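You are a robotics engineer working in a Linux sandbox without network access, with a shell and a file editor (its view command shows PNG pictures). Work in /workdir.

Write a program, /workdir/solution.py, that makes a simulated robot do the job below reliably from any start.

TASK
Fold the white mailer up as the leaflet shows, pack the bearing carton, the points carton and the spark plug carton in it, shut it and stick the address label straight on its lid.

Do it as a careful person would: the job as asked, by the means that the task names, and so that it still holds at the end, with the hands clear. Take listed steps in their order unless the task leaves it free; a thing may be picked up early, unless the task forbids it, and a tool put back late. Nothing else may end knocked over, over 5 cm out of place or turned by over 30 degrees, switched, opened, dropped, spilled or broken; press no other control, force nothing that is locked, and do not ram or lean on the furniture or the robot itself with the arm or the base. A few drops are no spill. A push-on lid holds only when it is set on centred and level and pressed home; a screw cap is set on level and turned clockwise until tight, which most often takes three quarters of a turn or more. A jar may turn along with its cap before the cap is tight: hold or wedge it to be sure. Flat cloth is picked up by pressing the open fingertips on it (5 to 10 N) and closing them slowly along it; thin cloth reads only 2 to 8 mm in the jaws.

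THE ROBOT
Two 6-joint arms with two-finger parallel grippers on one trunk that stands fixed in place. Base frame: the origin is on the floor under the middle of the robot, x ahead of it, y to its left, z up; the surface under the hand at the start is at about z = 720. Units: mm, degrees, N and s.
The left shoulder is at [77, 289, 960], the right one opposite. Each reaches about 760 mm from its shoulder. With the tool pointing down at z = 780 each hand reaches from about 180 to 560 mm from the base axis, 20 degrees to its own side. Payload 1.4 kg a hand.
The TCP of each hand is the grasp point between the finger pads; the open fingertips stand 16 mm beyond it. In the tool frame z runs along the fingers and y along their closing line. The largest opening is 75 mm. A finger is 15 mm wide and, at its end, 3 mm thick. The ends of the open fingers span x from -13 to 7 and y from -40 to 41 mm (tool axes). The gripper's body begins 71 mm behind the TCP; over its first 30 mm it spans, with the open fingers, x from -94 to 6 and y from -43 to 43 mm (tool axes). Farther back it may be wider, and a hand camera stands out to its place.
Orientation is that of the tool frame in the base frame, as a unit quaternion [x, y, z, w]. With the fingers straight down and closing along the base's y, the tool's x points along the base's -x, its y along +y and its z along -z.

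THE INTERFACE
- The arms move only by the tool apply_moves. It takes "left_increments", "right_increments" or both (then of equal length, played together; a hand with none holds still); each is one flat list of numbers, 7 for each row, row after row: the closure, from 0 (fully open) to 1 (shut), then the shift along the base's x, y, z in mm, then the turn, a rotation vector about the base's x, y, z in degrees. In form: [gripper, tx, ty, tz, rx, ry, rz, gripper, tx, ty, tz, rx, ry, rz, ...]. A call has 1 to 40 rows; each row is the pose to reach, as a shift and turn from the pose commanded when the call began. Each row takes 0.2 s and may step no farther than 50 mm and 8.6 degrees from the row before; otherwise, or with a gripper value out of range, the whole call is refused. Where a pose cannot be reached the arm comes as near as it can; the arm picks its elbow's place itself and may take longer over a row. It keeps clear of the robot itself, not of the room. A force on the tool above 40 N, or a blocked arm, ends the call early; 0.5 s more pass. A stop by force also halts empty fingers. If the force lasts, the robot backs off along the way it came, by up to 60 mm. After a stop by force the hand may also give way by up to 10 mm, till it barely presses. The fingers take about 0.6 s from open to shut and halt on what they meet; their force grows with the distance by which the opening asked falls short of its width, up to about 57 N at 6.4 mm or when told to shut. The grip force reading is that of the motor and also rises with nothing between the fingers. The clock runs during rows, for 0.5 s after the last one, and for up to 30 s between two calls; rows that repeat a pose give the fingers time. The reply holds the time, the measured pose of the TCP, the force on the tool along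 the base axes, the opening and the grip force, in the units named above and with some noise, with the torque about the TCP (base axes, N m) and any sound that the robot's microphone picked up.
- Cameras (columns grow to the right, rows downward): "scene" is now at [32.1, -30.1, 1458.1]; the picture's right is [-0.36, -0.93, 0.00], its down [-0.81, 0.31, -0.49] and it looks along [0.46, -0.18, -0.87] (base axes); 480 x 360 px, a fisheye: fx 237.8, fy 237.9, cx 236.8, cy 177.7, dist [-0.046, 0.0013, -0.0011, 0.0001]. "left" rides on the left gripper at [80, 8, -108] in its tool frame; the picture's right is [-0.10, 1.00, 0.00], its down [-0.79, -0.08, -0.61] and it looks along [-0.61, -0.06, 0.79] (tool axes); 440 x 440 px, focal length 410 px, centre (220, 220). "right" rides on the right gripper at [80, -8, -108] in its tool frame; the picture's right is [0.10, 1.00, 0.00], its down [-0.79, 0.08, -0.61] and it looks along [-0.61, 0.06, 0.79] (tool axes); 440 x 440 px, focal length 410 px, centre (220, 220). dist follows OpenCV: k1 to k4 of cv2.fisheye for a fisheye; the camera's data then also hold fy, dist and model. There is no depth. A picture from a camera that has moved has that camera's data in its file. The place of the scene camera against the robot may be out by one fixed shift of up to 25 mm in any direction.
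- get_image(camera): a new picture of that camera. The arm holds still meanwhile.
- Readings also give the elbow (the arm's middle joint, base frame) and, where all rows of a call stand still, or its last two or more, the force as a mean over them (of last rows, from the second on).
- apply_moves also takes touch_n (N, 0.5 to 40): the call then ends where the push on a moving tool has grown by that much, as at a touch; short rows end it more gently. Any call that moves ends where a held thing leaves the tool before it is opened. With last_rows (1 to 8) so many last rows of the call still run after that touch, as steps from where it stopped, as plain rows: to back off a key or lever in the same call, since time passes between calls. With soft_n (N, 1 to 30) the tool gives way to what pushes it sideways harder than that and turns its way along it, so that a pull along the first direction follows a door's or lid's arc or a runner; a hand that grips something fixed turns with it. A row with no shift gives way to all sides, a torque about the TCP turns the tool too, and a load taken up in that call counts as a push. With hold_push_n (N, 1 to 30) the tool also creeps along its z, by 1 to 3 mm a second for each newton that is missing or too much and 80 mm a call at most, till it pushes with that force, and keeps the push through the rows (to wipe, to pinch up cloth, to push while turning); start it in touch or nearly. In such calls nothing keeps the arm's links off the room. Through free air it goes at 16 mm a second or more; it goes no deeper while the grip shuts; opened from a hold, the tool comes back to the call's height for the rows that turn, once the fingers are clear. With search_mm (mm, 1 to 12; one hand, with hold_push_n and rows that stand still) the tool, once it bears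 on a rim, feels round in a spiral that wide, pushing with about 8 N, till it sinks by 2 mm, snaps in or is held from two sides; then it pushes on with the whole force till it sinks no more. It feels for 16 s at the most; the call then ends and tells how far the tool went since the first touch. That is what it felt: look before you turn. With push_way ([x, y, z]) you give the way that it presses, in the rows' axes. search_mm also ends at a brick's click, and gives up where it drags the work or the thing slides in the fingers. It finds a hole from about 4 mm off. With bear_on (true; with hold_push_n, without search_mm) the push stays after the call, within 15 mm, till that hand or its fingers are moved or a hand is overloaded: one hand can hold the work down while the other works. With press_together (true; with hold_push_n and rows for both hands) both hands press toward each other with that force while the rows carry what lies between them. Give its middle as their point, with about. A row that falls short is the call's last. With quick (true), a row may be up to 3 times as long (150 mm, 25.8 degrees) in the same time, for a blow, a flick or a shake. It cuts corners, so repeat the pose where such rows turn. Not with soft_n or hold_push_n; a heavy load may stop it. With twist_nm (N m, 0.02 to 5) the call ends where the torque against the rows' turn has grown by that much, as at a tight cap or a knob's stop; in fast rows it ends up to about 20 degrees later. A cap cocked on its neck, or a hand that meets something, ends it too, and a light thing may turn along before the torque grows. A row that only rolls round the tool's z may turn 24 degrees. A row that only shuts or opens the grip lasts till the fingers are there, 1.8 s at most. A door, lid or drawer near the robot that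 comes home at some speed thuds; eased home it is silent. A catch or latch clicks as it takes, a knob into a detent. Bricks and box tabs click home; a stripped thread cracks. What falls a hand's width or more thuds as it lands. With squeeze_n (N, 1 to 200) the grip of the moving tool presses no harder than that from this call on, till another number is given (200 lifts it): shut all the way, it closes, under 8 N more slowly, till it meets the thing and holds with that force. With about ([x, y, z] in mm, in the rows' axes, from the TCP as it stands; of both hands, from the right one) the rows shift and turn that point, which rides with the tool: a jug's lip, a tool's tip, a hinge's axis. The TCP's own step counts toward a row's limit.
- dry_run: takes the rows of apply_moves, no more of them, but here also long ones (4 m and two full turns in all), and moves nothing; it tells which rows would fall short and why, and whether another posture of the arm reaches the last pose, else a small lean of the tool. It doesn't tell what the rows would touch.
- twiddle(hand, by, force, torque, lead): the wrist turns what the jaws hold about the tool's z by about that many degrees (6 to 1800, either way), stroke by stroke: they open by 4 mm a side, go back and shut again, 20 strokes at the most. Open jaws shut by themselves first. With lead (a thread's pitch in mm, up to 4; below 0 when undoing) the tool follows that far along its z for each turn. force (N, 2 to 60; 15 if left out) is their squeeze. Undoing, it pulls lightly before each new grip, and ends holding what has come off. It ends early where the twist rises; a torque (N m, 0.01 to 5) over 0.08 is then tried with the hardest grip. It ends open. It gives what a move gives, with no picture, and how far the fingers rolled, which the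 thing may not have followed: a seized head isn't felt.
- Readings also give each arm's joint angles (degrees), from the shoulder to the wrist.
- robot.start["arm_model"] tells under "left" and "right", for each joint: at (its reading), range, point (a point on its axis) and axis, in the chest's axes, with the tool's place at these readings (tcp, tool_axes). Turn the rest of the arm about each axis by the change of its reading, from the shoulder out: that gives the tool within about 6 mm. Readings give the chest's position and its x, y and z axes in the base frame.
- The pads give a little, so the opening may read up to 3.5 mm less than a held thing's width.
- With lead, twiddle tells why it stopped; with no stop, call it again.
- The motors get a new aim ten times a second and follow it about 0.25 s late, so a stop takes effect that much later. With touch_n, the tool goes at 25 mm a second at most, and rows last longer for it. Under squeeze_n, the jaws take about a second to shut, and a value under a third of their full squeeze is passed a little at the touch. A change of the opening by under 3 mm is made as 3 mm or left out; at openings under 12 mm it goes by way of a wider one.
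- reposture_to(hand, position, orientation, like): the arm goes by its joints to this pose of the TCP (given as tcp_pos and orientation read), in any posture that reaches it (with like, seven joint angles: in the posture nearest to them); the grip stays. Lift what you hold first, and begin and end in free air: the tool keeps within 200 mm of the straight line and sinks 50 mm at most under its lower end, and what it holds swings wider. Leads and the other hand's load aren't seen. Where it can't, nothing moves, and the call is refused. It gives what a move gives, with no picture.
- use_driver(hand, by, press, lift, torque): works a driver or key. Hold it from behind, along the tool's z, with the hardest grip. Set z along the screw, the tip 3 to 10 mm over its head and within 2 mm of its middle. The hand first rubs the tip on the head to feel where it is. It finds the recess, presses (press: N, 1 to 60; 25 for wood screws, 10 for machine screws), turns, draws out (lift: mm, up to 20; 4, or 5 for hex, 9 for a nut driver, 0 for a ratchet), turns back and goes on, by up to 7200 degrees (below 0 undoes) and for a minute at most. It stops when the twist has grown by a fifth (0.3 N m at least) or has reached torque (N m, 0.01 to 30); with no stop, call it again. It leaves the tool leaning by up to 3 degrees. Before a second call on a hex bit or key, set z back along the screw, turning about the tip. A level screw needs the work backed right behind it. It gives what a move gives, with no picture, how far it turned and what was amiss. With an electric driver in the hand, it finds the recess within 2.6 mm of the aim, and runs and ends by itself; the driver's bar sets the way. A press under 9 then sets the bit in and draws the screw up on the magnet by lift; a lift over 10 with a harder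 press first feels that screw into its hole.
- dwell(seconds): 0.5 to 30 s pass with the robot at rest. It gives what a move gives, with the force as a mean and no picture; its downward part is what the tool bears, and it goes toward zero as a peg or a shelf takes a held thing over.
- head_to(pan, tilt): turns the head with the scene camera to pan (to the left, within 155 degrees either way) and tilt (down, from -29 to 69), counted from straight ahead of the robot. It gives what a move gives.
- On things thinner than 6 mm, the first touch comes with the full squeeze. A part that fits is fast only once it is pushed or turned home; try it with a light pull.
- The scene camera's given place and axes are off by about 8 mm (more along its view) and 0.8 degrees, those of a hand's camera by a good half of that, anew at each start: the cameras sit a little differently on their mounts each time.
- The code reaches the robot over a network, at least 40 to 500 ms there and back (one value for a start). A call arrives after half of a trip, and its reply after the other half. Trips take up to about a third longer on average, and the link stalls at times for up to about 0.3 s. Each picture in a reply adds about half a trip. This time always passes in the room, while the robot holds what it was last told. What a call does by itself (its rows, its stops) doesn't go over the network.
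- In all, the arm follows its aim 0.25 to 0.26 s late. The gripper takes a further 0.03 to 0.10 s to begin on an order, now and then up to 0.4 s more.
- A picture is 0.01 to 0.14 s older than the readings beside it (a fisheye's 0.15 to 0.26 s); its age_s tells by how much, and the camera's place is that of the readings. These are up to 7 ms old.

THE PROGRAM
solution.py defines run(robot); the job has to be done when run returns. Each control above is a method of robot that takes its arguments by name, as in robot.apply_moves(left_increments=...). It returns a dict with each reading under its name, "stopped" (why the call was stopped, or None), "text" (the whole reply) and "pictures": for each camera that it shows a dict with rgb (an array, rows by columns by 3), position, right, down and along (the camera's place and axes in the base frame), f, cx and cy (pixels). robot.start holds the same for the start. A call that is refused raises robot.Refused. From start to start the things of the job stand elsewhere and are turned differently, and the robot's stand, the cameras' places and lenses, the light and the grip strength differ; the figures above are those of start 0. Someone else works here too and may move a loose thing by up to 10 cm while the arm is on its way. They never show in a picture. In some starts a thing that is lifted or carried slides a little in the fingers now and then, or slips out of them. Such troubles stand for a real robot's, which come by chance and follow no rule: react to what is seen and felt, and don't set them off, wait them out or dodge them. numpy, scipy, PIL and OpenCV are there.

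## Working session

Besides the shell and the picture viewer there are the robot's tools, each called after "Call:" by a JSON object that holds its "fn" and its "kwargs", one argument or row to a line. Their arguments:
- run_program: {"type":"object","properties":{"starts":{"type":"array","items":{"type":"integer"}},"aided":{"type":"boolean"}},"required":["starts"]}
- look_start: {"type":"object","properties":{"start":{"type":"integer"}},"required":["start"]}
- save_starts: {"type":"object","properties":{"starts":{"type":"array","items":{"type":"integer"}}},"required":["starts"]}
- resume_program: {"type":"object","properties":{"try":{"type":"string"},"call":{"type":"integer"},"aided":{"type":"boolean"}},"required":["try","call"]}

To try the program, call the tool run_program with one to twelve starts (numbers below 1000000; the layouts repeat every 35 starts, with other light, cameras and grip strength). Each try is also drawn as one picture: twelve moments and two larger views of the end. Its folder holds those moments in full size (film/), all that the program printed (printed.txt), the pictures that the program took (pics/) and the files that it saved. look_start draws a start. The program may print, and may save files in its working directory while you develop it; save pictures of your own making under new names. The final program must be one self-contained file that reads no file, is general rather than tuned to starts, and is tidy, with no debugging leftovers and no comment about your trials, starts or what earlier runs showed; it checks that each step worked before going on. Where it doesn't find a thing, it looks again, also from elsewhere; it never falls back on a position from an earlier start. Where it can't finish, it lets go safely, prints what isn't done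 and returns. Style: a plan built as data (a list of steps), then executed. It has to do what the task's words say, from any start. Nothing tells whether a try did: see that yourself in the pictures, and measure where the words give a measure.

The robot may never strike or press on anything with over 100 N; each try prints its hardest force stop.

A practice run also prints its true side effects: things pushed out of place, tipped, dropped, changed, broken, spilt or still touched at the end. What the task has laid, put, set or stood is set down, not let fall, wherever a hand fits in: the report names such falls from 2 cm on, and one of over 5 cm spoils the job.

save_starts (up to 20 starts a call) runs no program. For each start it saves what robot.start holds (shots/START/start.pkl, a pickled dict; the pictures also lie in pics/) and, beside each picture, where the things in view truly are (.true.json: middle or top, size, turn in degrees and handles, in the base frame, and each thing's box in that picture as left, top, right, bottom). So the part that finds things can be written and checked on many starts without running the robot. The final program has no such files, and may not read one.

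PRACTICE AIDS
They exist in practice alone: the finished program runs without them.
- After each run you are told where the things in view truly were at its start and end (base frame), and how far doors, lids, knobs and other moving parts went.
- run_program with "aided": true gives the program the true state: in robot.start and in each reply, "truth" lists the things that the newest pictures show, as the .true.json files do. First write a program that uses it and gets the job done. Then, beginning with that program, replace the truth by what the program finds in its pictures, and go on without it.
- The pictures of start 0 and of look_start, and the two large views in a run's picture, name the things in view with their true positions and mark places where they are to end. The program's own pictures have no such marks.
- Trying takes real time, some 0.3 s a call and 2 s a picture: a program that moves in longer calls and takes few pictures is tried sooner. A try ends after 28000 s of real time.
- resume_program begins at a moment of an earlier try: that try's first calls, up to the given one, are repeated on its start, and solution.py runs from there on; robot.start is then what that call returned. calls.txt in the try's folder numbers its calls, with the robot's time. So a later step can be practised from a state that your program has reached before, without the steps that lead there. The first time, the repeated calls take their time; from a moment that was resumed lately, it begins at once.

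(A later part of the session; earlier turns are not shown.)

```bash
cd /workdir; for f in dev/devlib.py dev/shape.py dev/mock.py dev/scan.py dev/sheet.py; do echo "#### $f"; cat $f; done
```

```text
#### dev/devlib.py
import pickle, os, sys, copyreg
np.set_printoptions(precision=1,suppress=True,linewidth=200)
class Spy:
    """dev wrapper: counts calls, keeps the newest truth"""
    def __init__(s,robot,n=0): s.r=robot; s.n=n; s.start=robot.start; s.Refused=robot.Refused; s.truth={t['name']:t for t in robot.start.get('truth',[])}; s.last=robot.start
    def __getattr__(s,k):
        def f(**a):
            r=getattr(s.r,k)(**a); s.n+=1; s.last=r
            s.truth={t['name']:t for t in r.get('truth',[])}
            for key in r:
                if 'sound' in key or 'hear' in key or 'short' in key or 'reach' in key: print('   [%d] %s: %s'%(s.n,key,r[key]))
            if r.get('stopped'): print('   [%d] STOP'%s.n,r['stopped'])
            return r
        return f
def _arm(name,d):
    a=Arm.__new__(Arm); a.__dict__.update(d); return a
class P(pickle.Pickler):
    def persistent_id(s,o):
        if isinstance(o,Spy): return 'spy'
        if isinstance(o,type) and globals().get(o.__name__) is o: return 'cls:'+o.__name__
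    def reducer_override(s,o):
        if globals().get(type(o).__name__) is type(o) and not isinstance(o,(type,Spy)): return copyreg._reconstructor,(type(o),object,None),o.__dict__
        return NotImplemented
def save(job,name):
    spy=job.rig.robot; job.assume=None
    with open(f'ck_{name}.pkl','wb') as f: P(f).dump((job,spy.n))
    print('CHECKPOINT',name,'call',spy.n)
def restore(robot,run,name):
    spy=Spy(robot)
    class U(pickle.Unpickler):
        def persistent_load(s,pid): return spy if pid=='spy' else globals()[pid[4:]]
    job,spy.n=U(open(f'/workdir/runs/{run}/ck_{name}.pkl','rb')).load()
    for a in job.arms: a.push=np.r_[a.push,np.zeros(6-len(a.push))]; a.extra=getattr(a,'extra',np.zeros(3))
    return job
AB={'left':'L','right':'R','front':'f','back':'b','outer':'out','inner':'in','wall':'W','ear':'E','lid':'lid','wing':'wing','top':'top','tuck':'tuck','flap':''}
def angles(job):
    T=job.rig.robot.truth; s=' '.join(''.join(AB[w] for w in n.split()[2:])+'=%d'%round(t['now']) for n,t in sorted(T.items()) if 'now' in t)
    m=T.get('white mailer')
    return s+(' | %s yaw %.0f tilt %s'%([int(v) for v in m['centre']],m['yaw'],m['tilt']) if m else '')
def where(job,arm): return '%s %s F%s w%.0f'%(arm.name[0],apply(inv(job.frame),arm.tip[:3,3]),rotate(inv(job.frame),arm.force),arm.opening)
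def show(job,label,*cams):
    job.rig.wait()
    for c in cams:
        r=job.rig.call('get_image',camera=c); cv2.imwrite('s_%03d_%s_%s.png'%(job.rig.robot.n,label.replace(' ','_'),c),r['pictures'][c]['rgb'][...,::-1])
    print(f'[{job.rig.robot.n}]',label,*[where(job,a) for a in job.arms if a.tip[2,3]<915 or abs(a.tip[1,3])<400],'|',angles(job))
def brief(job,label,arm,cam,*keys):
    job.rig.wait()
    for c in cam.split():
        r=job.rig.call('get_image',camera=c); cv2.imwrite('s_%03d_%s_%s.png'%(job.rig.robot.n,label.replace(' ','_'),c),r['pictures'][c]['rgb'][...,::-1])
    print(f'[{job.rig.robot.n}]',label,where(job,arm),'g%.0f'%arm.grip_force,*[w for w in angles(job).split() if w.split('=')[0] in keys],angles(job).partition('|')[2].replace(', ',',').replace('yaw ','').replace(' tilt 0','') if keys else '')
_wait=Rig.wait
def _logged(s,seconds=0.5):
    _wait(s,seconds)
    if isinstance(s.robot,Spy):
        with open('log.txt','a') as f:
            for a in s.arms: print(a.side,*a.aim,*a.q,*a.force,*s.robot.last[a.name+'_wrist_torque'],file=f)
Rig.wait=_logged
import re
def dry(job,arm,tips):
    origin=chain(arm.side,arm.aim)[0]; flat=[]
    for T in tips:
        T=T@inv(TIP); flat+=[1-arm.width/OPEN,*(T[:3,3]-origin[:3,3]),*rotvec(T@inv(origin))]
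    return job.rig.robot.dry_run(**{arm.name+'_increments':[float(v) for v in flat]})
def finger(T,toward,width):
    return T@shift(0,-np.sign(T[:3,1]@toward)*(width/2+2),0)
def seen_tip(job,arm):
    v=job.look(arm); f,info,share=match_blank(v,job.frame,6)
    return inv(f)@arm.tip_at(arm.q),share
def now(job,name): return job.rig.robot.truth.get('white mailer '+name,{}).get('now',np.nan)
def straddle(job,arm,H,r,s,lean,cam,top=28,K=(),d=9,squeeze=11,D=24):
    rig=job.rig
    def S(a,c=None,z=0):
        chord=np.array([r*cos(a)+d,r*sin(a)-2.8]); al=np.degrees(np.arctan2(chord[1],chord[0])); c=c or np.linalg.norm(chord)
        return H@shift(-d,s,1.4+z+5*abs(sin(lean)))@ry(-al)@tool((c/2,0,0),(0,sin(lean),-cos(lean)),(0,cam,0))
    def W(D,V,c=r+d):
        f=rotate(H,(0,(D-V)*sin(lean/3.5),-D)); return np.r_[f+V*UP,np.cross(rotate(H,(-c/2,0,0)),f-V*UP)]
    c=min(r+d+10,79)
    job.swing({arm:S(0,c,80)}); rig.move({arm:[Way(S(0,c,8),width=c-4)]}); rig.settle(arm)
    rig.move({arm:[S(0,c),Way(push=W(D/2,-D/6))]},25)
    rig.move({arm:[Way(S(0,r+d+3),width=r+d-4)]},25,squeeze_n=squeeze); rig.send({arm:[(arm.aim,0)]}); brief(job,'close',arm,arm.name,*K)
    rig.move({arm:[Way(S(a),push=W(D,3)) for a in np.linspace(4,top,6)]},25)
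    rig.wait(8); brief(job,'held',arm,arm.name,*K)
    rig.move({arm:[Way(push=W(8,0))]},50); rig.send({arm:[(arm.aim,c-4)]},squeeze_n=200); rig.move({arm:[Way(push=(0,0,0)),S(top*.75,c,12),S(top/3,c,50)]},50); brief(job,'off',arm,'',*K)
def quick_carry(job,arm,src,dst,width,z=6):
    rig=job.rig; best=None
    for k in (0,90,180,270):
        for lean in (0,15,30,40):
            G=rz(k)@tool((0,0,z+5*sin(lean)),(sin(lean),0,-cos(lean)),(-1,0,0)); room=min(arm.solve(P@shift(z=h)@G)[1] for P in (src,dst) for h in (0,80))-lean/3
            if best is None or room>best[0]: best=room,G
    G=best[1]; job.swing({arm:src@shift(z=90)@G}); rig.move({arm:[Way(src@shift(z=30)@G,width=75)]}); rig.settle(arm); rig.move({arm:[src@G]},60)
    rig.send({arm:[(arm.aim,0)]},squeeze_n=8); rig.move({arm:[src@shift(z=60)@G,dst@shift(z=60)@G,dst@shift(z=10)@G]}); rig.move({arm:[dst@G]},30); rig.send({arm:[(arm.aim,75)]},squeeze_n=200); rig.move({arm:[dst@shift(z=90)@G]})
def true_frame(job):
    t=job.rig.robot.truth.get('white mailer')
    if t and not globals().get('MOCK'): job.frame=on_table(t['centre'][0],t['centre'][1],t['yaw'])
    return job.frame
def ori(az,el,roll): return rz(az)@ry(90+el)@rz(180+roll)
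_rmove=Rig.move
def _lmove(s,paths,speed=120.0,**o):
    _rmove(s,paths,speed,**o)
    if isinstance(s.robot,Spy) and not globals().get('MOCK'):
        with open('moves.txt','a') as f:
            B=s.__dict__.get('frame',np.eye(4))
            print(s.robot.n,*['%s want%s miss%s push%s w%.0f g%.0f'%(a.name[0],apply(inv(B),a.wanted[:3,3]).round(),rotate(inv(B),(a.tip-a.wanted)[:3,3]).round(),rotate(inv(B),a.push[:3]),a.opening,a.grip_force) for a in paths],file=f)
Rig.move=_lmove
def mirror(T,side): return T if side>0 else np.diag([-1.,1,1,1])@T@np.diag([1.,-1,1,1])
def hold_floor(job,arm,x,w=50,y=-8,force=19):
    rig,B=job.rig,job.frame; T=lambda z,dy=0:B@tool((x,y+dy,z),(0,sin(43),-cos(43)),(0,-1,0))
    job.swing({arm:T(95,-25)}); rig.move({arm:[Way(T(55,0),width=w),T(14,8)]}); rig.settle(arm); rig.move({arm:[T(5),Way(push=rotate(B,(0,.29*force,-force)))]},40)
    return lambda:rig.move({arm:[Way(push=(0,0,0)),T(55,0),T(110,-45)]})
#### dev/shape.py
from scipy.spatial import ConvexHull, cKDTree
def _hullpts(v,step=4):
    v=np.array(v,float); h=ConvexHull(v); out=[]
    for a,b,c in v[h.simplices]:
        n=int(max(np.linalg.norm(a-b),np.linalg.norm(a-c),np.linalg.norm(b-c))/step)+1
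        i,j=np.meshgrid(np.arange(n+1),np.arange(n+1)); m=i+j<=n
        out.append(a+np.outer(i[m]/n,b-a)+np.outer(j[m]/n,c-a))
    p=np.vstack(out); _,k=np.unique((p/(step*0.7)).round(),axis=0,return_index=True); return np.vstack([p[k],v])
def _box(x,y,z): return [(a,b,c) for a in x for b in y for c in z]
def _cyl(c,r,z): return [(c[0]+r*cos(a),c[1]+r*sin(a),h) for a in range(0,360,30) for h in z]
FINGER=[_hullpts([(-4,0,16.5),(6,0,16.5),(-4,1.5,16.5),(6,1.5,16.5),(6,0,0),(6,6,0),(-13,0,0),(-10,6,0)],2),
        _hullpts([(6,0,0),(6,6,0),(-13,0,0),(-10,6,0),(-30,0,-10),(-50,0,-32),(6,13,-20),(-35,13,-20),(6,0,-57),(6,30,-45),(6,30,-57),(-70,0,-45),(-60,28,-45),(-90,0,-53),(-90,0,-57),(-90,28,-57)])]
FINGER=np.vstack(FINGER)
PLATE=_hullpts(_box((-95,6),(-50,50),(-57,-85)),6); MOTOR=_hullpts(_cyl((-44,0),29,(-85,-195)),7)
def hand_points(side,width):
    cam=_hullpts(_box((76,100),(8*side-14,8*side+14),(-104,-132)),6); stalk=_hullpts(_box((-15,80),(-6,6),(-118,-128)),6)
    f=FINGER+[0,width/2,0]
    return dict(f1=f,f2=f*[1,-1,1],plate=PLATE,motor=MOTOR,cam=cam,stalk=stalk)
_HP={}
def hand_cloud(side,width):
    k=(side,round(width))
    if k not in _HP:
        d=hand_points(side,k[1]); _HP[k]=np.vstack(list(d.values())),np.concatenate([[n]*len(p) for n,p in d.items()])
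    return _HP[k]
def hand_gap(Ta,wa,Tb,wb):
    a,na=hand_cloud(1,wa); b,nb=hand_cloud(-1,wb)
    d,i=cKDTree(apply(Ta,a)).query(apply(Tb,b)); j=d.argmin(); return d[j],na[i[j]],nb[j]
def _panelpts(name,step=3):
    o=np.array(PANELS[name][3]); lo,hi=o.min(0),o.max(0)
    g=np.array([(x,y) for x in np.arange(lo[0],hi[0],step) for y in np.arange(lo[1],hi[1],step) if cv2.pointPolygonTest(o.astype(np.float32),(float(x),float(y)),False)>=0])
    g=np.vstack([g,edge_points(o,2)[0][:,:2]]); return np.c_[g,np.full(len(g),CARD/2)]
_PP={}; TOUCH=set()
_BLOCK=_hullpts(_box((-32,32),(-30,30),(25,95)),9); _LINK=_hullpts(_box((-100,-20),(-34,34),(-30,45)),10)
def wrist_cloud(side,q):
    """the wrist's motor block and the end of the forearm, in the base frame"""
    _,P,A=chain(side,q); z=A[4]*side; x=unit(P[4]-P[3]); T=shift(*P[4]); T[:3,:3]=np.c_[x,np.cross(z,x),z]
    u=unit(P[2]-P[3]); ring=np.array([30*(cos(a)*A[3]+sin(a)*np.cross(A[3],u)) for a in range(0,360,30)])
    return np.vstack([apply(T,_BLOCK),apply(T,_LINK),(P[3]+np.arange(0,200,12)[:,None,None]*u+ring).reshape(-1,3)])
def clearances(side,tip,width,ang,B,skip=(),near=12):
    """hand (tip pose in the base frame) against panels, table, deck"""
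    if not _PP: _PP.update({n:_panelpts(n) for n in PANELS})
    p,names=hand_cloud(side,width); p=apply(tip@inv(TIP),p); wc=wrist_cloud(side,joints_for(side,tip@inv(TIP))[0]); p=np.vstack([p,wc]); names=np.r_[names,['wrist']*len(wc)]; tree=cKDTree(apply(inv(B),p)); out=[]
    for n in PANELS:
        if n in skip: continue
        d,i=tree.query(apply(folded(n,ang),_PP[n]),distance_upper_bound=near+2); j=d.argmin()
        if d[j]<near:
            along=-apply(inv(tip),p[i[j]])[2]
            if not(along<20 and (abs(folded(n,ang)[2,2])>0.999 or n in TOUCH)): out.append('%s:%s@%.0f=%.0f'%(n,names[i[j]],along,d[j]-1.4))
    body=p[apply(inv(tip),p)[:,2]<-30]
    if body[:,2].min()<TABLE+near: out.append('table=%.0f'%(body[:,2].min()-TABLE))
    q,room=joints_for(side,tip@inv(TIP)); P=chain(side,q)[1]
    if room<10: out.append('ROOM=%.0f q=%s'%(room,q.round()))
    if (P[4][0]<205 and P[4][2]<975) or ((p[:,0]<165)&(p[:,2]>800)&(p[:,2]<920)).any(): out.append('DECK')
    return out
#### dev/mock.py
"""offline run of solution.py with an ideal robot: reach, hand-hand gaps, panel clearances"""
import sys,os,numpy as np
sys.path.insert(0,'/workdir'); os.makedirs('/tmp/mock',exist_ok=True); os.chdir('/tmp/mock')
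G={'__name__':'sol'}; exec(compile(open('/workdir/solution.py').read(),'solution.py','exec'),G); globals().update({k:v for k,v in G.items() if not k.startswith('__')})
G['MOCK']=True
class R:
    start={}; Refused=Exception
JOB=[None]; _restore=restore
def rs(*a): JOB[0]=_restore(*a); return JOB[0]
G['restore']=rs
def call(s,control,**a):
    for arm in s.arms: arm.q=arm.goal.copy(); arm.opening=arm.width
    return {'stopped':None}
Rig.call=call; Rig.wait=lambda s,seconds=0:None; Rig.settle=lambda s,*a,**k:None
G['brief']=lambda job,label,*a:print('--',label); G['show']=lambda job,label,*a:print('--',label); G['save']=lambda *a:None; G['angles']=lambda job:''; G['now']=lambda *a:0.0
def links(side,q):
    P=chain(side,q)[1]; w=apply(chain(side,q)[0],[-44,0,-166.3])
    return np.vstack([np.linspace(P[2],P[3],16),np.linspace(P[3],P[4],5)])
def cloud(side,q,w,fingers):
    p,n=hand_cloud(side,w); keep=np.ones(len(p),bool) if fingers else ~np.isin(n,('f1','f2'))
    return apply(chain(side,q)[0],p[keep]),n[keep]
def between(qa,wa,qb,wb,fingers):
    a,na=cloud(1,qa,wa,fingers); b,nb=cloud(-1,qb,wb,fingers); la,lb=links(1,qa),links(-1,qb); ta,tb=cKDTree(a),cKDTree(b)
    d,i=ta.query(b,distance_upper_bound=120); j=d.argmin(); out=[(d[j],na[min(i[j],len(a)-1)]+'/'+nb[j])]
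    d,i=ta.query(lb); out.append((d.min()-35,na[i[d.argmin()]]+'/link')); d,i=tb.query(la); out.append((d.min()-35,'link/'+nb[i[d.argmin()]]))
    out.append((cKDTree(la).query(lb)[0].min()-70,'link/link'))
    return min(out)
_send=Rig.send; _move=Rig.move; N=[0]
def move(s,paths,speed=120.0,**o):
    trace={arm:[] for arm in s.arms}; give=Arm.give; before={arm:(arm.goal,arm.aim,arm.width) for arm in s.arms}; sent={}
    def g(arm,q,f): trace[arm].append(q); return give(arm,q,f)
    Arm.give=g; Rig.send=lambda s,aims,**o:sent.update(aims)
    try: _move(s,paths,speed,**o)
    finally: Arm.give=give; Rig.send=_send
    n=max(map(len,sent.values())); N[0]+=1; job=JOB[0]; notes={}; gc=gw=(999,'')
    for k in sorted(set(range(0,n,max(1,n//10)))|{n-1}):
        st=[(trace[a][k],*sent[a][k]) if a in sent else before[a] for a in s.arms]
        true=[x[0]+a.bent(x[0],a.errors) for a,x in zip(s.arms,st)]
        gc=min(gc,between(st[0][1],st[0][2],st[1][1],st[1][2],False)); gw=min(gw,between(true[0],st[0][2],true[1],st[1][2],True))
        for a,x in zip(s.arms,st):
            room=min((x[1]-JOINT_RANGE[:,0]).min(),(JOINT_RANGE[:,1]-x[1]).min(),joints_for(a.side,chain(a.side,x[1])[0])[1])
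            if room<6: notes[a.name[0]+' AIMROOM']=min(notes.get(a.name[0]+' AIMROOM',(99,)),(room,str(x[1].round())))
            dq=np.abs(x[1]-x[0]).max(); dp=gap(chain(a.side,x[1])[0],chain(a.side,x[0])[0])[0]
            if dq>11 or dp>140: notes[a.name[0]+' LOAD']=min(notes.get(a.name[0]+' LOAD',(99,)),(-dq,'%.0fmm'%dp))
            ang=getattr(job,'assume',None)
            if ang is not None:
                for c in clearances(a.side,a.tip_at(x[0]),x[2],ang((k+1)/n) if callable(ang) else ang,job.frame,near=8):
                    key,_,v=c.partition('='); key,_,at=key.partition('@'); key=a.name[0]+' '+key
                    notes[key]=min(notes.get(key,(99,)),(float(v.split()[0]) if v else 0,at))
    for a in sent: a.aim,a.width=sent[a][-1]
    call(s,'')
    t=' '.join(['cmd %.0f %s'%gc]*int(gc[0]<CMD)+['true %.0f %s'%gw]*int(gw[0]<20)+['[%s%s %.0f]'%(k,'@'+v[1] if v[1] else '',v[0]) for k,v in notes.items()])
    if BAD: t+=' UNREACHABLE %s'%BAD; BAD.clear()
    if t: print('  m%d line %d:'%(N[0],[f.lineno for f in __import__('traceback').extract_stack() if f.name=='run'][0]-L0),t)
_solve=Arm.solve; BAD={}
def solve(arm,tip):
    q,room=_solve(arm,tip)
    if room<1.5 and sys._getframe(1).f_code.co_name=='move':
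        BAD[arm.name]=(round(room),q.round().tolist()); room=2
    return q,room
Arm.solve=solve
Rig.follow=lambda s,paths,most=6,speed=80,**o:move(s,paths,speed,**o)
Rig.move=move; CMD=float(sys.argv[1]) if len(sys.argv)>1 else 45
L0=G['run'].__code__.co_firstlineno-1
G['run'](R())
#### dev/scan.py
"""offline: which tool orientations clear the mailer, the table and the joint limits at given contact points (mailer frame)"""
import sys,glob,numpy as np
from scipy.ndimage import distance_transform_edt
for f in ['a_geom','b_arm','b_box']: exec(open(f'/workdir/src/{f}.py').read())
exec(open('/workdir/src/c_see.py').read()); exec(open('/workdir/dev/shape.py').read())
np.set_printoptions(precision=1,suppress=True,linewidth=200)
LO=np.array([-330,-230,-5.]); VOX=2.5; SH=(264,230,130)
PP={n:_panelpts(n,2) for n in PANELS}
def field(ang,extra=None,skip=()):
    g=np.ones(SH,bool)
    pts=[apply(folded(n,ang),PP[n]) for n in PANELS if n not in skip]+([extra] if extra is not None else [])
    i=np.round((np.vstack(pts)-LO)/VOX).astype(int); i=i[(i>=0).all(1)&(i<SH).all(1)]; g[tuple(i.T)]=False
    return (distance_transform_edt(g)*VOX-1.4).astype(np.float32)
def ori(az,el,roll):
    """fingers point toward azimuth az (mailer frame), el below level; roll 0 = camera up/forward"""
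    return rz(az)@ry(90+el)@rz(180+roll)
def thin(p,step):
    _,k=np.unique((p/step).round(),axis=0,return_index=True); return p[k]
def cloud(side,w):
    p,n=hand_cloud(side,w); p=apply(inv(TIP),p); return np.vstack([thin(p[p[:,2]>-45],3),thin(p[p[:,2]<=-45],8)]).astype(np.float32)
GRID=[(az,el,r) for el in range(0,91,10) for az in (range(-180,180,10 if el<60 else 20 if el<80 else 30) if el<90 else [0]) for r in range(-180,180,15)]
def scores(side,B,point,ang,w=0,off=(0,0,0),grid=GRID,extra=None,free=14,skip=(),push=None,ok=None):
    F=field(ang,extra,skip); p=cloud(side,w); p=p[p[:,2]<-free]; need=np.minimum(-p[:,2]*0.12,8); out=np.full(len(grid),-99.)
    for k,g in enumerate(grid):
        O=ori(*g)
        if ok and not ok(O): continue
        T=shift(*point)@O@shift(*(off(O) if callable(off) else off))
        q,room=joints_for(side,B@T@inv(TIP))
        if room<5: continue
        P=chain(side,q)[1]; h=apply(T,p); hb=apply(B,h)
        if (P[4][0]<205 and P[4][2]<975) or ((hb[:,0]<165)&(hb[:,2]>800)&(hb[:,2]<920)).any(): continue
        wc=apply(inv(B),wrist_cloud(side,q)[::3]); h=np.vstack([h,wc]); need=np.r_[need[:len(p)],np.full(len(wc),10)]
        i=np.clip(np.round((h-LO)/VOX).astype(int),0,np.array(SH)-1)
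        out[k]=min((np.minimum(F[tuple(i.T)],h[:,2])-need).min()+5,(room-5)/2)
    return out
def best(s,grid=GRID,n=6,sep=35):
    got=[]
    for k in np.argsort(-s):
        if s[k]<-8 or len(got)==n: break
        if all(gap(ori(*grid[k]),ori(*g))[1]>sep for g,_ in got): got.append((grid[k],round(float(s[k]),1)))
    return got
def path(S,grid=GRID,step=22,cost=0.01):
    """the orientation sequence with the best worst score"""
    Q=Rotation.from_matrix(np.array([ori(*g)[:3,:3] for g in grid])).as_quat(); idx=[np.nonzero(s>-6)[0] for s in S]
    if min(map(len,idx))==0: return None
    c=np.exp(-S[0][idx[0]]/2); back=[]
    for a,b,s in zip(idx,idx[1:],S[1:]):
        d=2*np.degrees(np.arccos(np.clip(np.abs(Q[a]@Q[b].T),0,1))); m=c[:,None]+cost*(d/10)**2+1e3*(d>step); back.append(m.argmin(0)); c=m.min(0)+np.exp(-s[b]/2)
    j=[c.argmin()]
    for bk in back[::-1]: j.append(bk[j[-1]])
    return [(grid[i[k]],round(float(s[i[k]]),1)) for i,k,s in zip(idx,j[::-1],S)]
#### dev/sheet.py
import cv2,glob,sys,os,numpy as np
# contact sheet of the s_*.png of the newest (or given) run: sheet.py [run] [pattern] [first] [last] [size]
run=sys.argv[1] if len(sys.argv)>1 and sys.argv[1]!='-' else os.path.basename(max(glob.glob('/workdir/runs/*'),key=os.path.getmtime))
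pat=sys.argv[2] if len(sys.argv)>2 else ''
f=sorted(glob.glob(f'/workdir/runs/{run}/s_*{pat}*.png'),key=lambda x:int(os.path.basename(x).split('_')[1]))
if len(sys.argv)>4: f=f[int(sys.argv[3]):int(sys.argv[4])]
S=int(sys.argv[5]) if len(sys.argv)>5 else 330
ims=[]
for x in f:
    im=cv2.imread(x); im=im[70:270,140:340] if 'scene' in x else im[::-1,::-1]
    im=cv2.resize(im,(S,S),interpolation=cv2.INTER_CUBIC if 'scene' in x else cv2.INTER_AREA); cv2.putText(im,os.path.basename(x)[2:-4],(3,14),0,.5,(0,255,255),1); ims.append(im)
if os.path.exists('/workdir/v/a.png'): os.remove('/workdir/v/a.png')
if ims:
    n=min(len(ims),1700//S); ims+=[0*ims[0]]*(-len(ims)%n)
    cv2.imwrite('/workdir/v/a.png',np.vstack([np.hstack(ims[i:i+n]) for i in range(0,len(ims),n)]))
print(run,len(f))
```

```bash
cd /workdir; for f in dev/x.py dev/back1.py dev/back2_ears.py; do echo "#### $f"; cat $f; done; echo "### 031"; sed -n '/^def run/,$p' runs/031_start18/solution.py; echo "### 036"; sed -n '/^def run/,$p' runs/036_start18/solution.py; echo; cat runs/044_start18/printed.txt | head -80
```

```text
#### dev/x.py
def run(robot):
    job=restore(robot,'043_start18','ears')
    rig,L,R=job.rig,job.left,job.right
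    B=rig.frame=job.frame; K=('LoutW','LWtop','LinW','LfE','LbE','bW','fW'); W=L
    base={'front':78,'back':78,'left front ear':75,'left back ear':75}; TOUCH.update(['left inner','left outer','left top'])
    def A(f,p): return {**base,'left outer':f,'left top':p/2,'left inner':p/2,'left front ear':max(75,f),'left back ear':max(75,f)}
    def jaw(p,tilt,lean=0): return B@tool(p,(sin(tilt)*cos(lean),sin(lean),-cos(tilt)*cos(lean)),(0,-1,0))
    at=lambda f,p,x,z:apply(folded('left inner',A(f,p)),(x,0,z))
    X=B[:3,0]; job.assume=A(0,0)
    T=lambda z:B@tool((58,0,z),(0,sin(43),-cos(43)),(0,-1,0))
    rig.move({R:[Way(push=(0,0,0)),shift(0,0,10)@R.wanted,Way(T(15),36)]}); rig.move({R:[T(5),Way(push=rotate(B,(0,5.5,-19)))]},40)
    def Lf(f,out=0,up=0,push=0):
        p=at(f,f/3 if f<15 else 5,-231.8-out,0.5); radial=rotate(B,unit(p-[-103,0,0]))
        return Way(finger(jaw(p+[0,0,up],8),-X,27),30,-push*radial+rotate(B@ry(f),(0,0,.4*push*min(f/12,1))),loose=radial*(push>0))
    rig.move({W:[Lf(0,7,70),Lf(0,7,8)]}); rig.settle(W)
    rig.move({W:[Lf(0,7),Way(push=(0,0,-2)),Lf(0,0).tip,Way(push=4.5*X-1.5*UP)]},25); brief(job,'edge',W,'left',*K)
    rig.follow({W:[Lf(f,push=4.5) for f in (2,5,10,16,23,30,37,44)]},most=3,speed=50); rig.wait(5); brief(job,'44',W,'left',*K)
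    rig.move({W:[Lf(30,2,push=1),Lf(22,12)]},60); brief(job,'set',W,'left',*K)
    def St(f,p,r=48,out=0,w=0,tilt=None,F=0):
        tilt=np.interp(f+p,(15,90,180),(45,30,5)) if tilt is None else tilt
        n=rotate(B@folded('left inner',A(f,p)),UP); T=jaw(at(f,p,-171-r,-2-out),tilt,np.interp(f+p,(40,120),(0,24)))
        return Way(T@shift(0,-np.sign(T[:3,1]@X)*w/2,0),w,F*n)
    job.assume=A(20,0)
    rig.move({W:[St(8,0,85),St(8,0,48)]},80)
    job.assume=lambda s:A(20+70*s,10)
    rig.follow({W:[St(f,10,F=1.8) for f in range(15,91,10)]},most=4); brief(job,'up',W,'left',*K); save(job,'up')
    job.assume=lambda s:A(90,10+90*s)
    rig.follow({W:[St(90,p,45,w=np.interp(p,(20,90),(0,56)),F=4) for p in range(15,101,10)]},most=5); brief(job,'over',W,'left scene',*K); save(job,'over')
    job.assume=lambda s:A(90,100+80*s)
    rig.follow({W:[St(90,p,r,w=w,tilt=t,F=F) for p,r,w,t,F in ((110,42,54,12,4),(120,41,48,12,4),(130,40,40,10,3),(140,40,33,8,2.5))]},most=5); brief(job,'140',W,'left',*K)
    rig.follow({W:[Way(jaw((x,0,z),t,24),w,(0,0,-f)) for x,z,t,w,f in ((-93,27,5,26,2),(-96,24,3,20,2),(-98,22,0,15,2))]},most=5); brief(job,'165',W,'left',*K)
    rig.move({W:[Way(jaw((-100,0,22),0,24),push=(0,0,-2))]}); rig.send({W:[(W.aim,0)]},squeeze_n=30); rig.wait(2); brief(job,'squeezed',W,'left',*K)
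    rig.move({W:[Way(push=(0,0,0))]}); rig.send({W:[(W.aim,30)]},squeeze_n=200); brief(job,'opened',W,'left',*K)
    rig.move({W:[W.wanted@shift(z=-70)]}); brief(job,'end',W,'left scene',*K); save(job,'side')
#### dev/back1.py
def run(robot):
    job=restore(robot,'036_start18','under')
    rig,L,R=job.rig,job.left,job.right
    B=rig.frame=job.frame; K=('bW','lid','Llidwing','fW')
    TOUCH.add('left wing'); TOUCH.add('lid')
    hold=lambda z,y=-12:B@tool((-5,y,z),(0,sin(43),-cos(43)),(0,-1,0))
    job.assume={'front':83}
    rig.move({R:[Way(push=(0,0,0)),shift(0,0,80)@R.wanted,Way(hold(80,15),width=75),hold(12,10)]}); rig.move({R:[hold(8),hold(5),Way(push=rotate(B,(0,5.5,-19)))]},40); brief(job,'hold',R,'scene',*K)
    def A(a): return {'front':70,'back':a,'left wing':np.interp(a,(0,45,90,125),(28,22,10,-16)),'lid':np.interp(a,(0,15,45,60),(0,11,11,7))}
    def S(a,x,y,z,el,sk,w):
        Lid=folded('lid',A(a)); al=rotate(Lid,(cos(sk)*cos(el),sin(sk),-cos(sk)*sin(el))); n=rotate(Lid,(sin(el),0,cos(el)))
        side=np.cross(n,al); side*=-np.sign(side@Lid[:3,1])
        return Way(B@finger(tool(apply(Lid,(x,y,z)),al,side),-n,w-3),width=w)
    def P(a):
        I=lambda *v:np.interp(a,(4,15,35,56),v)
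        return S(a,I(-92,-90,-90,-90),I(198,196,190,184),I(-6,-4,-3,-2),I(38,32,24,22),I(20,15,0,-22),I(28,22,16,14))
    F=lambda a:rotate(B@folded('back',{'back':a}),(0,0,2.8))
    def arc(a0,a1,step=8):
        job.assume=lambda s:A(a0+s*(a1-a0))
        rig.follow({L:[Way(P(a).tip,P(a).width,F(a)*(a1>a0)) for a in np.linspace(a0,a1,int(abs(a1-a0)/step)+2)[1:]]},most=5 if a1>a0 else 2); job.assume=A(a1)
    job.assume=None
    rig.follow({L:[S(0,x,y,z,el,20,30) for x,y,z,el in ((-122,188,2.5,46),(-114,190,3,42),(-106,193,4,40),(-99,196,5,38),(-94,198,6,38))]},speed=40)
    arc(0,4); arc(4,16,4); arc(16,56); brief(job,'56',L,'scene',*K)
    save(job,'56')
    def Q(a,f=1):
        radial=rotate(B@rx(a+4),(0,1,0)); R_=np.interp(a,(56,75,95,115,140),(0,2,11,8,4.5))
        return Way(S(a,-90,184,-1,A(a)['left wing'],-22,3).tip,0,(F(a+4)*1.15-R_*radial)*f,loose=radial)
    rig.move({L:[Way(Q(56).tip,8)]},40); rig.send({L:[(L.aim,0)]},squeeze_n=30); L.extra*=0; brief(job,'pinch',L,'left',*K)
    for a0,a1 in ((56,80),(80,100),(100,120),(120,138)):
        job.assume=lambda s:A(a0+s*(a1-a0))
        rig.follow({L:[Q(a) for a in np.linspace(a0,a1,4)[1:]]},most=2); brief(job,'%d'%a1,L,'scene',*K)
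        if a1==100:
            save(job,'100'); job.assume=A(100)
            rig.move({R:[Way(push=(0,0,0)),hold(15,-10),hold(70,-50),B@shift(180,-20,60)@inv(B)@hold(70,-50)]}); brief(job,'alone',L,'scene',*K)
    rig.wait(10); print(angles(job))
    job.assume=lambda s:A(138-s*55)
    rig.move({L:[Q(a,f) for a,f in ((125,.6),(110,.3),(95,.1),(83,.1))]},60); brief(job,'back',L,'left',*K)
    job.assume=A(83)
    rig.move({L:[Way(push=(0,0,0))]}); rig.send({L:[(L.aim,26)]},squeeze_n=200);  rig.move({L:[L.wanted@shift(z=-75)]},60); show(job,'end','left','scene')
    save(job,'FB')
#### dev/back2_ears.py
def run(robot):
    job=restore(robot,'042_start18','100')
    rig,L,R=job.rig,job.left,job.right
    B=rig.frame=job.frame; K=('bW','lid','Llidwing','fW')
    hold=lambda z,y=-12:B@tool((-5,y,z),(0,sin(43),-cos(43)),(0,-1,0))
    def A(a): return {'front':70,'back':a,'left wing':np.interp(a,(0,45,90,125),(28,22,10,-12)),'lid':np.interp(a,(0,15,45,60),(0,11,11,7))}
    def S(a,x,y,z,el,sk,w):
        Lid=folded('lid',A(a)); al=rotate(Lid,(cos(sk)*cos(el),sin(sk),-cos(sk)*sin(el))); n=rotate(Lid,(sin(el),0,cos(el)))
        side=np.cross(n,al); side*=-np.sign(side@Lid[:3,1])
        return Way(B@finger(tool(apply(Lid,(x,y,z)),al,side),-n,w-3),width=w)
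    def Q(a,f=1,el=None):
        return Way(S(a,-90,184,-1,A(a)['left wing'] if el is None else el,-22,3).tip,0,rotate(B,(0,np.interp(a,(100,120,138),(-1,-1,-.5)),-np.interp(a,(100,120,138),(11,9,7))))*f,loose=UP)
    rig.move({R:[Way(push=(0,0,0)),hold(15,-10),hold(70,-50),B@shift(180,-20,60)@inv(B)@hold(70,-50)]})
    rig.follow({L:[Q(a) for a in np.linspace(100,138,7)[1:]]},most=2); rig.wait(10); brief(job,'138',L,'scene',*K)
    rig.move({L:[Q(a,f,el) for a,f,el in ((125,.8,-8),(110,.6,-4),(95,.5,-2),(80,.4,0))]},60); brief(job,'back',L,'',*K)
    rig.move({L:[Way(push=(0,0,0))]}); rig.send({L:[(L.aim,26)]},squeeze_n=200);  rig.move({L:[L.wanted@shift(z=-75)]},60); brief(job,'free',L,'scene',*K)
    B=rig.frame=true_frame(job); base={'front':83,'back':83}; job.assume=base
    release=hold_floor(job,R,30); save(job,'FB')
    W=L; K=('LfE','LbE','bW','fW'); TOUCH.update(['left front ear','left back ear'])
    for name,sy,az in (('left front ear',-1,(20,20)),('left back ear',1,(0,35))):
        def E(a,out=0):
            p=apply(folded(name,{**base,name:a}),(-142,sy*95,-6)); return B@shift(*p)@ori(np.interp(a,(0,135),az),42,65)@shift(z=-out)
        job.assume=base
        rig.move({W:[Way(E(-14,70),width=0),E(-14)]})
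        job.assume=lambda s:{**base,name:s*135}
        rig.follow({W:[E(a) for a in range(0,136,15)]},most=3); rig.wait(8); brief(job,name[5:],W,'left',*K)
        job.assume={**base,name:80}
        rig.move({W:[Way(E(a),push=(0,0,0)) for a in (110,85,65)]+[E(65,70)]}); base[name]=80; brief(job,'off',W,'scene',*K)
    save(job,'ears')
### 031
def run(robot):
    job=restore(robot,'008_start18','cal')
    rig,L,R,B=job.rig,job.left,job.right,job.frame
    H=B@crease('front',{}); K=('fW',)
    d=9
    def S(a,c=None,z=0):
        chord=np.array([61*cos(a)+d,61*sin(a)-2.8]); al=np.degrees(np.arctan2(chord[1],chord[0])); c=c or np.linalg.norm(chord)
        return H@shift(-d,-45,1.4+z)@ry(-al)@tool((c/2,0,0),(0,0,-1),(0,-1,0))
    def W(D,V,c=70):
        return np.r_[0,0,V-D,np.cross(rotate(H,(-c/2,0,0)),(0,0,-D-V))]
    job.swing({L:S(0,79,60)}); rig.move({L:[S(0,79,8)]}); rig.settle(L)
    rig.move({L:[S(0,79),Way(push=W(18,-5))]},25); brief(job,'down',L,'',*K)
    rig.move({L:[Way(S(0,73),width=66)]},25,squeeze_n=11); rig.send({L:[(L.aim,0)]}); brief(job,'close',L,'left',*K)
    for a in (5,10,15,20,28):
        rig.move({L:[Way(S(a),push=W(26,3))]},25); brief(job,'%d'%a,L,'',*K)
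    rig.wait(8); brief(job,'held',L,'left',*K)
    rig.move({L:[Way(push=W(8,0))]},50); rig.send({L:[(L.aim,75)]},squeeze_n=200); rig.move({L:[Way(push=(0,0,0)),S(20,79,12),S(10,79,60)]},50); brief(job,'off',L,'left',*K)
    hold=lambda z:B@tool((38,55,z),(-sin(42),0,-cos(42)),(1,0,0))
    def P(a,lean=0,e=11,out=0,w=24,s=-45):
        tilt=np.interp(a,(15,70),(30,14)); al=unit((-sin(tilt),lean,-cos(tilt)))
        p=apply(ry(-a),(61,s,-1.4))+e*al if a<90-tilt else apply(ry(-a),(61-e,s,-1.4))
        return H@finger(tool(p+[out,0,0],al,(0,-1,0)),(1,0,0),w)
    F=lambda a:rotate(H@ry(-a),(0,0,3.5))
    job.swing({R:hold(100),L:shift(0,0,60)@P(11,out=16)}); rig.move({R:[Way(hold(15),width=75)],L:[Way(P(11,out=16),width=24)]}); rig.settle(R,L)
    rig.move({R:[hold(6),Way(push=(0,0,-18))]},25)
    rig.move({L:[P(11),Way(P(20),push=F(20))]},30); brief(job,'20',L,'left',*K)
    for A in ((30,40,50,60),(70,80,90,100),(110,120,130,140)):
        rig.move({L:[Way(P(a,min((a-20)/160,.5)),push=F(a)) for a in A]},50); brief(job,'%d'%A[-1],L,'left',*K)
    rig.wait(10); brief(job,'dwell',L,'',*K)
    rig.move({L:[Way(P(a,.5),push=(0,0,0)) for a in range(130,69,-10)]},60); brief(job,'back',L,'left',*K)
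    rig.move({L:[shift(0,0,70)@L.wanted],R:[Way(push=(0,0,0)),shift(0,0,90)@R.wanted]}); show(job,'end','scene')
    save(job,'F')
### 036
def run(robot):
    job=restore(robot,'033_start18','clear')
    rig,L,R=job.rig,job.left,job.right
    B=job.frame=on_table(432,30,-88); K=('bW','lid','Llidwing')
    job.assume={'front':83}
    straddle(job,L,B@crease('left wing',{}),52.2,-186,-38,1,K=K,top=40,squeeze=8,D=18)
    B=true_frame(job)
    hold=lambda z:B@tool((50,-5,z),(-sin(35),0,-cos(35)),(1,0,0)); TOUCH.add('left wing')
    I=lambda a,*v:np.interp(a,(0,5,20,50,88),v)
    def A(a): return {'front':83,'back':a,'left wing':I(a,17,33,36,32,30),'lid':np.interp(a,(0,15),(0,8))}
    def P(a,out=0):
        e,w,el,sk=I(a,17,28,35,35,35),I(a,24,12,7,7,7),I(a,50,42,30,24,22),I(a,20,17,10,-10,-30)
        T=folded('left wing',A(a)); Lid=folded('lid',A(a)); al=rotate(Lid,(cos(sk)*cos(el),sin(sk),-cos(sk)*sin(el))); n=rotate(Lid,(sin(el),0,cos(el)))
        l=rotate(inv(T),al); p=apply(T,np.array([-144.2,I(a,186,186,190,195,200),0])+e*np.array([l[0],l[1],min(l[2],0)]))
        side=np.cross(n,al); side*=-np.sign(side@T[:3,1])
        return Way(B@finger(tool(p+[-out,0,0],al,side),-n,w-3),width=w)
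    F=lambda a:rotate(B@folded('back',{'back':a}),(0,0,2.3))
    def arc(a0,a1,f=1,speed=70):
        job.assume=lambda s:A(a0+s*(a1-a0))
        rig.move({L:[Way(P(a).tip,P(a).width,F(a)*f) for a in np.linspace(a0,a1,int(abs(a1-a0)/8)+2)[1:]]},speed); job.assume=A(a1)
    job.assume=A(0)
    job.swing({R:hold(100),L:shift(0,0,60)@P(0,out=20).tip}); rig.move({R:[Way(hold(15),width=45)],L:[P(0,out=20)]}); rig.settle(R,L)
    rig.move({R:[hold(6),Way(push=(0,0,-18))]},25); rig.move({L:[P(0)]},30); brief(job,'under',L,'left',*K); save(job,'under')
    arc(0,5,speed=30); brief(job,'5',L,'left',*K)
    arc(5,20,speed=40); brief(job,'20',L,'left',*K)
    arc(20,50); brief(job,'50',L,'left',*K)
    arc(50,88); rig.wait(3); brief(job,'88',L,'left scene',*K)
    arc(88,45,0); brief(job,'45',L,'left',*K)
    out=Way(L.wanted@shift(z=-55),width=20)
    hold=lambda z:B@tool((195,0,z),(-sin(40),0,-cos(40)),(1,0,0))
    def A(a): return {'front':83,'back':a,'left wing':22,'lid':8}
    def P(a,out=0):
        return Way(B@tool(apply(folded('left wing',A(a)),(-115-out,184,-2)),(.8,np.interp(a,(40,100,140),(.05,-.1,-.2)),np.interp(a,(40,100),(-.4,-.55))),(-.5,0,-1)),width=0)
    rig.move({L:[out,P(24,55),P(24)],R:[Way(push=(0,0,0)),shift(0,0,60)@R.wanted,Way(hold(60),width=75),hold(12)]}); rig.move({R:[hold(5),Way(push=(0,0,-20))]},40)
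    save(job,'half')
    arc(24,100); brief(job,'100',L,'left scene',*K)
    arc(100,140); rig.wait(10); brief(job,'140',L,'left scene',*K); print(angles(job))
    arc(140,68,0); brief(job,'back',L,'left',*K)
    rig.move({L:[shift(0,70,30)@L.wanted],R:[Way(push=(0,0,0)),shift(0,0,90)@R.wanted]}); show(job,'end','scene')
    save(job,'FB')

[288] edge l [-210.2    1.2    2.8] F[-3.2 -2.2  3.9] w30 g0 bW=74 fW=76 LbE=72 LinW=0 LoutW=0 LWtop=0  [443,31,721] -87
[299] 44 l [-168.9   -0.8   90.6] F[-2.2  0.4 -0.4] w30 g1 bW=74 fW=76 LbE=72 LfE=74 LinW=11 LoutW=34 LWtop=12  [443,31,721] -87
[302] set l [-216.    -2.2   61.8] F[ 0.5 -0.3  0.7] w30 g0 bW=74 fW=76 LbE=72 LfE=74 LinW=0 LoutW=14 LWtop=0  [443,31,721] -87
[313] up l [-109.9   -1.4  115. ] F[-0.6  1.8 -0.2] w0 g43 bW=72 fW=75 LbE=86 LinW=6 LoutW=80 LWtop=7  [443,31,721] -87
CHECKPOINT up call 313
[325] over l [-82.4   1.8  65.6] F[-0.6 -1.7  4.5] w56 g0 bW=72 fW=75 LfE=95 LinW=46 LoutW=90 LWtop=49  [444,31,721] -87
CHECKPOINT over call 325
[331] 140 l [-78.7   4.7  46. ] F[-0.7 -3.2 11.7] w35 g20 bW=74 fW=75 LfE=89 LinW=107 LoutW=89 LWtop=23  [444,31,721] -87
[336] 165 l [-82.7   4.8  43.5] F[-1.6 -6.5 20. ] w28 g47 bW=76 fW=76 LfE=89 LinW=112 LoutW=89 LWtop=28  [444,31,721] -87
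[341] squeezed l [-87.4   5.1  42.8] F[ 0.  -2.9 11.3] w21 g25 bW=79 fW=79 LfE=89 LinW=114 LoutW=90 LWtop=38  [444,31,721] -87
[345] opened l [-87.9   5.8  39.5] F[ 1.3 -0.9  2.5] w30 g1 bW=80 fW=80 LfE=89 LinW=108 LoutW=89 LWtop=40  [444,31,721] -87
[349] end l [-100.9  -27.6   85.1] F[0.6 1.6 0. ] w30 g0 bW=80 fW=80 LfE=80 LinW=72 LoutW=55 LWtop=27  [444,31,721] -87
CHECKPOINT side call 349
```

```bash
cd /workdir; python3 dev/sheet.py 044_start18 '' 0 20 400; cat runs/044_start18/moves.txt | tail -42; ls v runs/044_start18 start0 start0/pics
```

```text
044_start18 12
275 r want[58. -0. 15.] miss[ 5. -2. -5.] push[0. 0. 0.] w36 g0
276 r want[58. -0.  5.] miss[-3. -1. -1.] push[ -0.    5.5 -19. ] w36 g0
277 l want[-223.   -0.   11.] miss[-3. -6. -2.] push[0. 0. 0.] w30 g0
286 l want[-216.   -0.    3.] miss[3. 1. 0.] push[ 4.5  0.  -1.5] w30 g0
289 l want[-216.   -0.    8.] miss[ 7.  1. -4.] push[ 4.5 -0.1  0. ] w30 g1
290 l want[-216.   -0.   16.] miss[ 7.  1. -1.] push[ 4.6 -0.2  1. ] w30 g2
291 l want[-214.   -0.   29.] miss[ 7.  1. -0.] push[ 4.8 -0.3  1.2] w30 g2
292 l want[-210.   -0.   43.] miss[ 8.  0. -1.] push[ 4.8 -0.3  0.5] w30 g1
293 l want[-204.   -0.   58.] miss[ 7.  0. -4.] push[ 4.7 -0.3 -0.4] w30 g1
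294 l want[-197.   -0.   72.] miss[ 8. -0. -5.] push[ 4.6 -0.4 -1. ] w30 g2
295 l want[-188.   -0.   85.] miss[ 8. -0. -4.] push[ 4.3 -0.3 -1.7] w30 g1
296 l want[-177.   -0.   96.] miss[ 7. -1. -7.] push[ 3.8 -0.3 -2.5] w30 g2
300 l want[-216.   -0.   61.] miss[ 1. -4.  1.] push[0. 0. 0.] w30 g0
303 l want[-218.   -0.   14.] miss[-0. -4. -3.] push[0. 0. 0.] w0 g42
304 l want[-213.   -0.   37.] miss[-0.  1.  5.] push[0.6 0.4 2.1] w0 g42
305 l want[-206.   -0.   55.] miss[ 3. -1.  2.] push[1.3 0.3 1.1] w0 g42
306 l want[-195.   -0.   72.] miss[3. 0. 1.] push[1.1 0.4 0.6] w0 g42
307 l want[-181.   -0.   87.] miss[ 2.  0. -0.] push[0.9 0.3 0.4] w0 g43
308 l want[-165.   -0.   99.] miss[ 0.  0. -1.] push[0.8 0.2 0.3] w0 g42
309 l want[-147.   -0.  108.] miss[ 1. -0. -1.] push[0.7 0.2 0.4] w0 g42
310 l want[-128.   -0.  114.] miss[-0. -2. -2.] push[0.7 0.2 0.2] w0 g43
311 l want[-108.   -0.  117.] miss[-1. -2. -2.] push[0.6 0.2 0.2] w0 g42
314 l want[-94.  -0. 113.] miss[ 9. -3.  2.] push[ 2.9  0.3 -0.5] w0 g43
315 l want[-88.  -0. 110.] miss[ 2.  1. -0.] push[ 1.4  0.5 -1. ] w4 g0
316 l want[-84.  -0. 105.] miss[-2.  0. -0.] push[ 0.8  0.4 -1.4] w12 g0
317 l want[-81.  -0. 100.] miss[-6.  1. -4.] push[ 0.6  0.3 -1.9] w20 g0
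318 l want[-79.  -0.  93.] miss[-3.  1. -0.] push[ 0.6  0.1 -1.9] w28 g0
319 l want[-78.  -0.  86.] miss[-1.  1. -1.] push[ 0.3 -0.1 -2.2] w36 g0
320 l want[-78.  -0.  79.] miss[1. 1. 1.] push[-0.3 -0.3 -2.2] w44 g1
321 l want[-80.  -0.  72.] miss[2. 2. 3.] push[-1.  -0.3 -2.5] w52 g0
322 l want[-81.  -0.  64.] miss[0. 1. 2.] push[-1.8 -0.3 -3. ] w56 g0
326 l want[-84.  -0.  49.] miss[-6.  3.  2.] push[-2.6 -0.4 -3.1] w53 g0
327 l want[-84.  -0.  43.] miss[-3.  3.  7.] push[-2.6 -0.5 -3.3] w48 g1
328 l want[-84.  -0.  39.] miss[6. 5. 8.] push[-1.7 -0.1 -4. ] w39 g8
329 l want[-85.  -0.  34.] miss[ 7.  4. 12.] push[-2.  -0.  -4.6] w35 g23
332 l want[-93.  -0.  27.] miss[13.  4. 18.] push[-0.2  0.5 -7. ] w31 g51
333 l want[-96.  -0.  24.] miss[17.  3. 21.] push[-0.5  0.9 -6.9] w30 g47
334 l want[-98.  -0.  22.] miss[19.  3. 22.] push[-0.7  1.2 -6.8] w29 g50
337 l want[-100.   -0.   22.] miss[15.  5. 21.] push[ 0.  0. -2.] w26 g46
342 l want[-100.   -0.   22.] miss[12.  4. 20.] push[0. 0. 0.] w20 g25
346 l want[-100.  -29.   86.] miss[2. 5. 0.] push[0. 0. 0.] w30 g0
runs/044_start18:
calls.txt
ck_over.pkl
ck_side.pkl
ck_up.pkl
film
film.png
log.txt
moves.txt
pics
printed.txt
s_288_edge_left.png
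s_299_44_left.png
s_302_set_left.png
s_313_up_left.png
s_324_over_left.png
s_325_over_scene.png
s_331_140_left.png
s_336_165_left.png
s_341_squeezed_left.png
s_345_opened_left.png
s_348_end_left.png
s_349_end_scene.png
solution.py

start0:
pics

start0/pics:
000_left.json
000_left.png
000_right.json
000_right.png
000_scene.json
000_scene.png

v:
a.png
b.png
```

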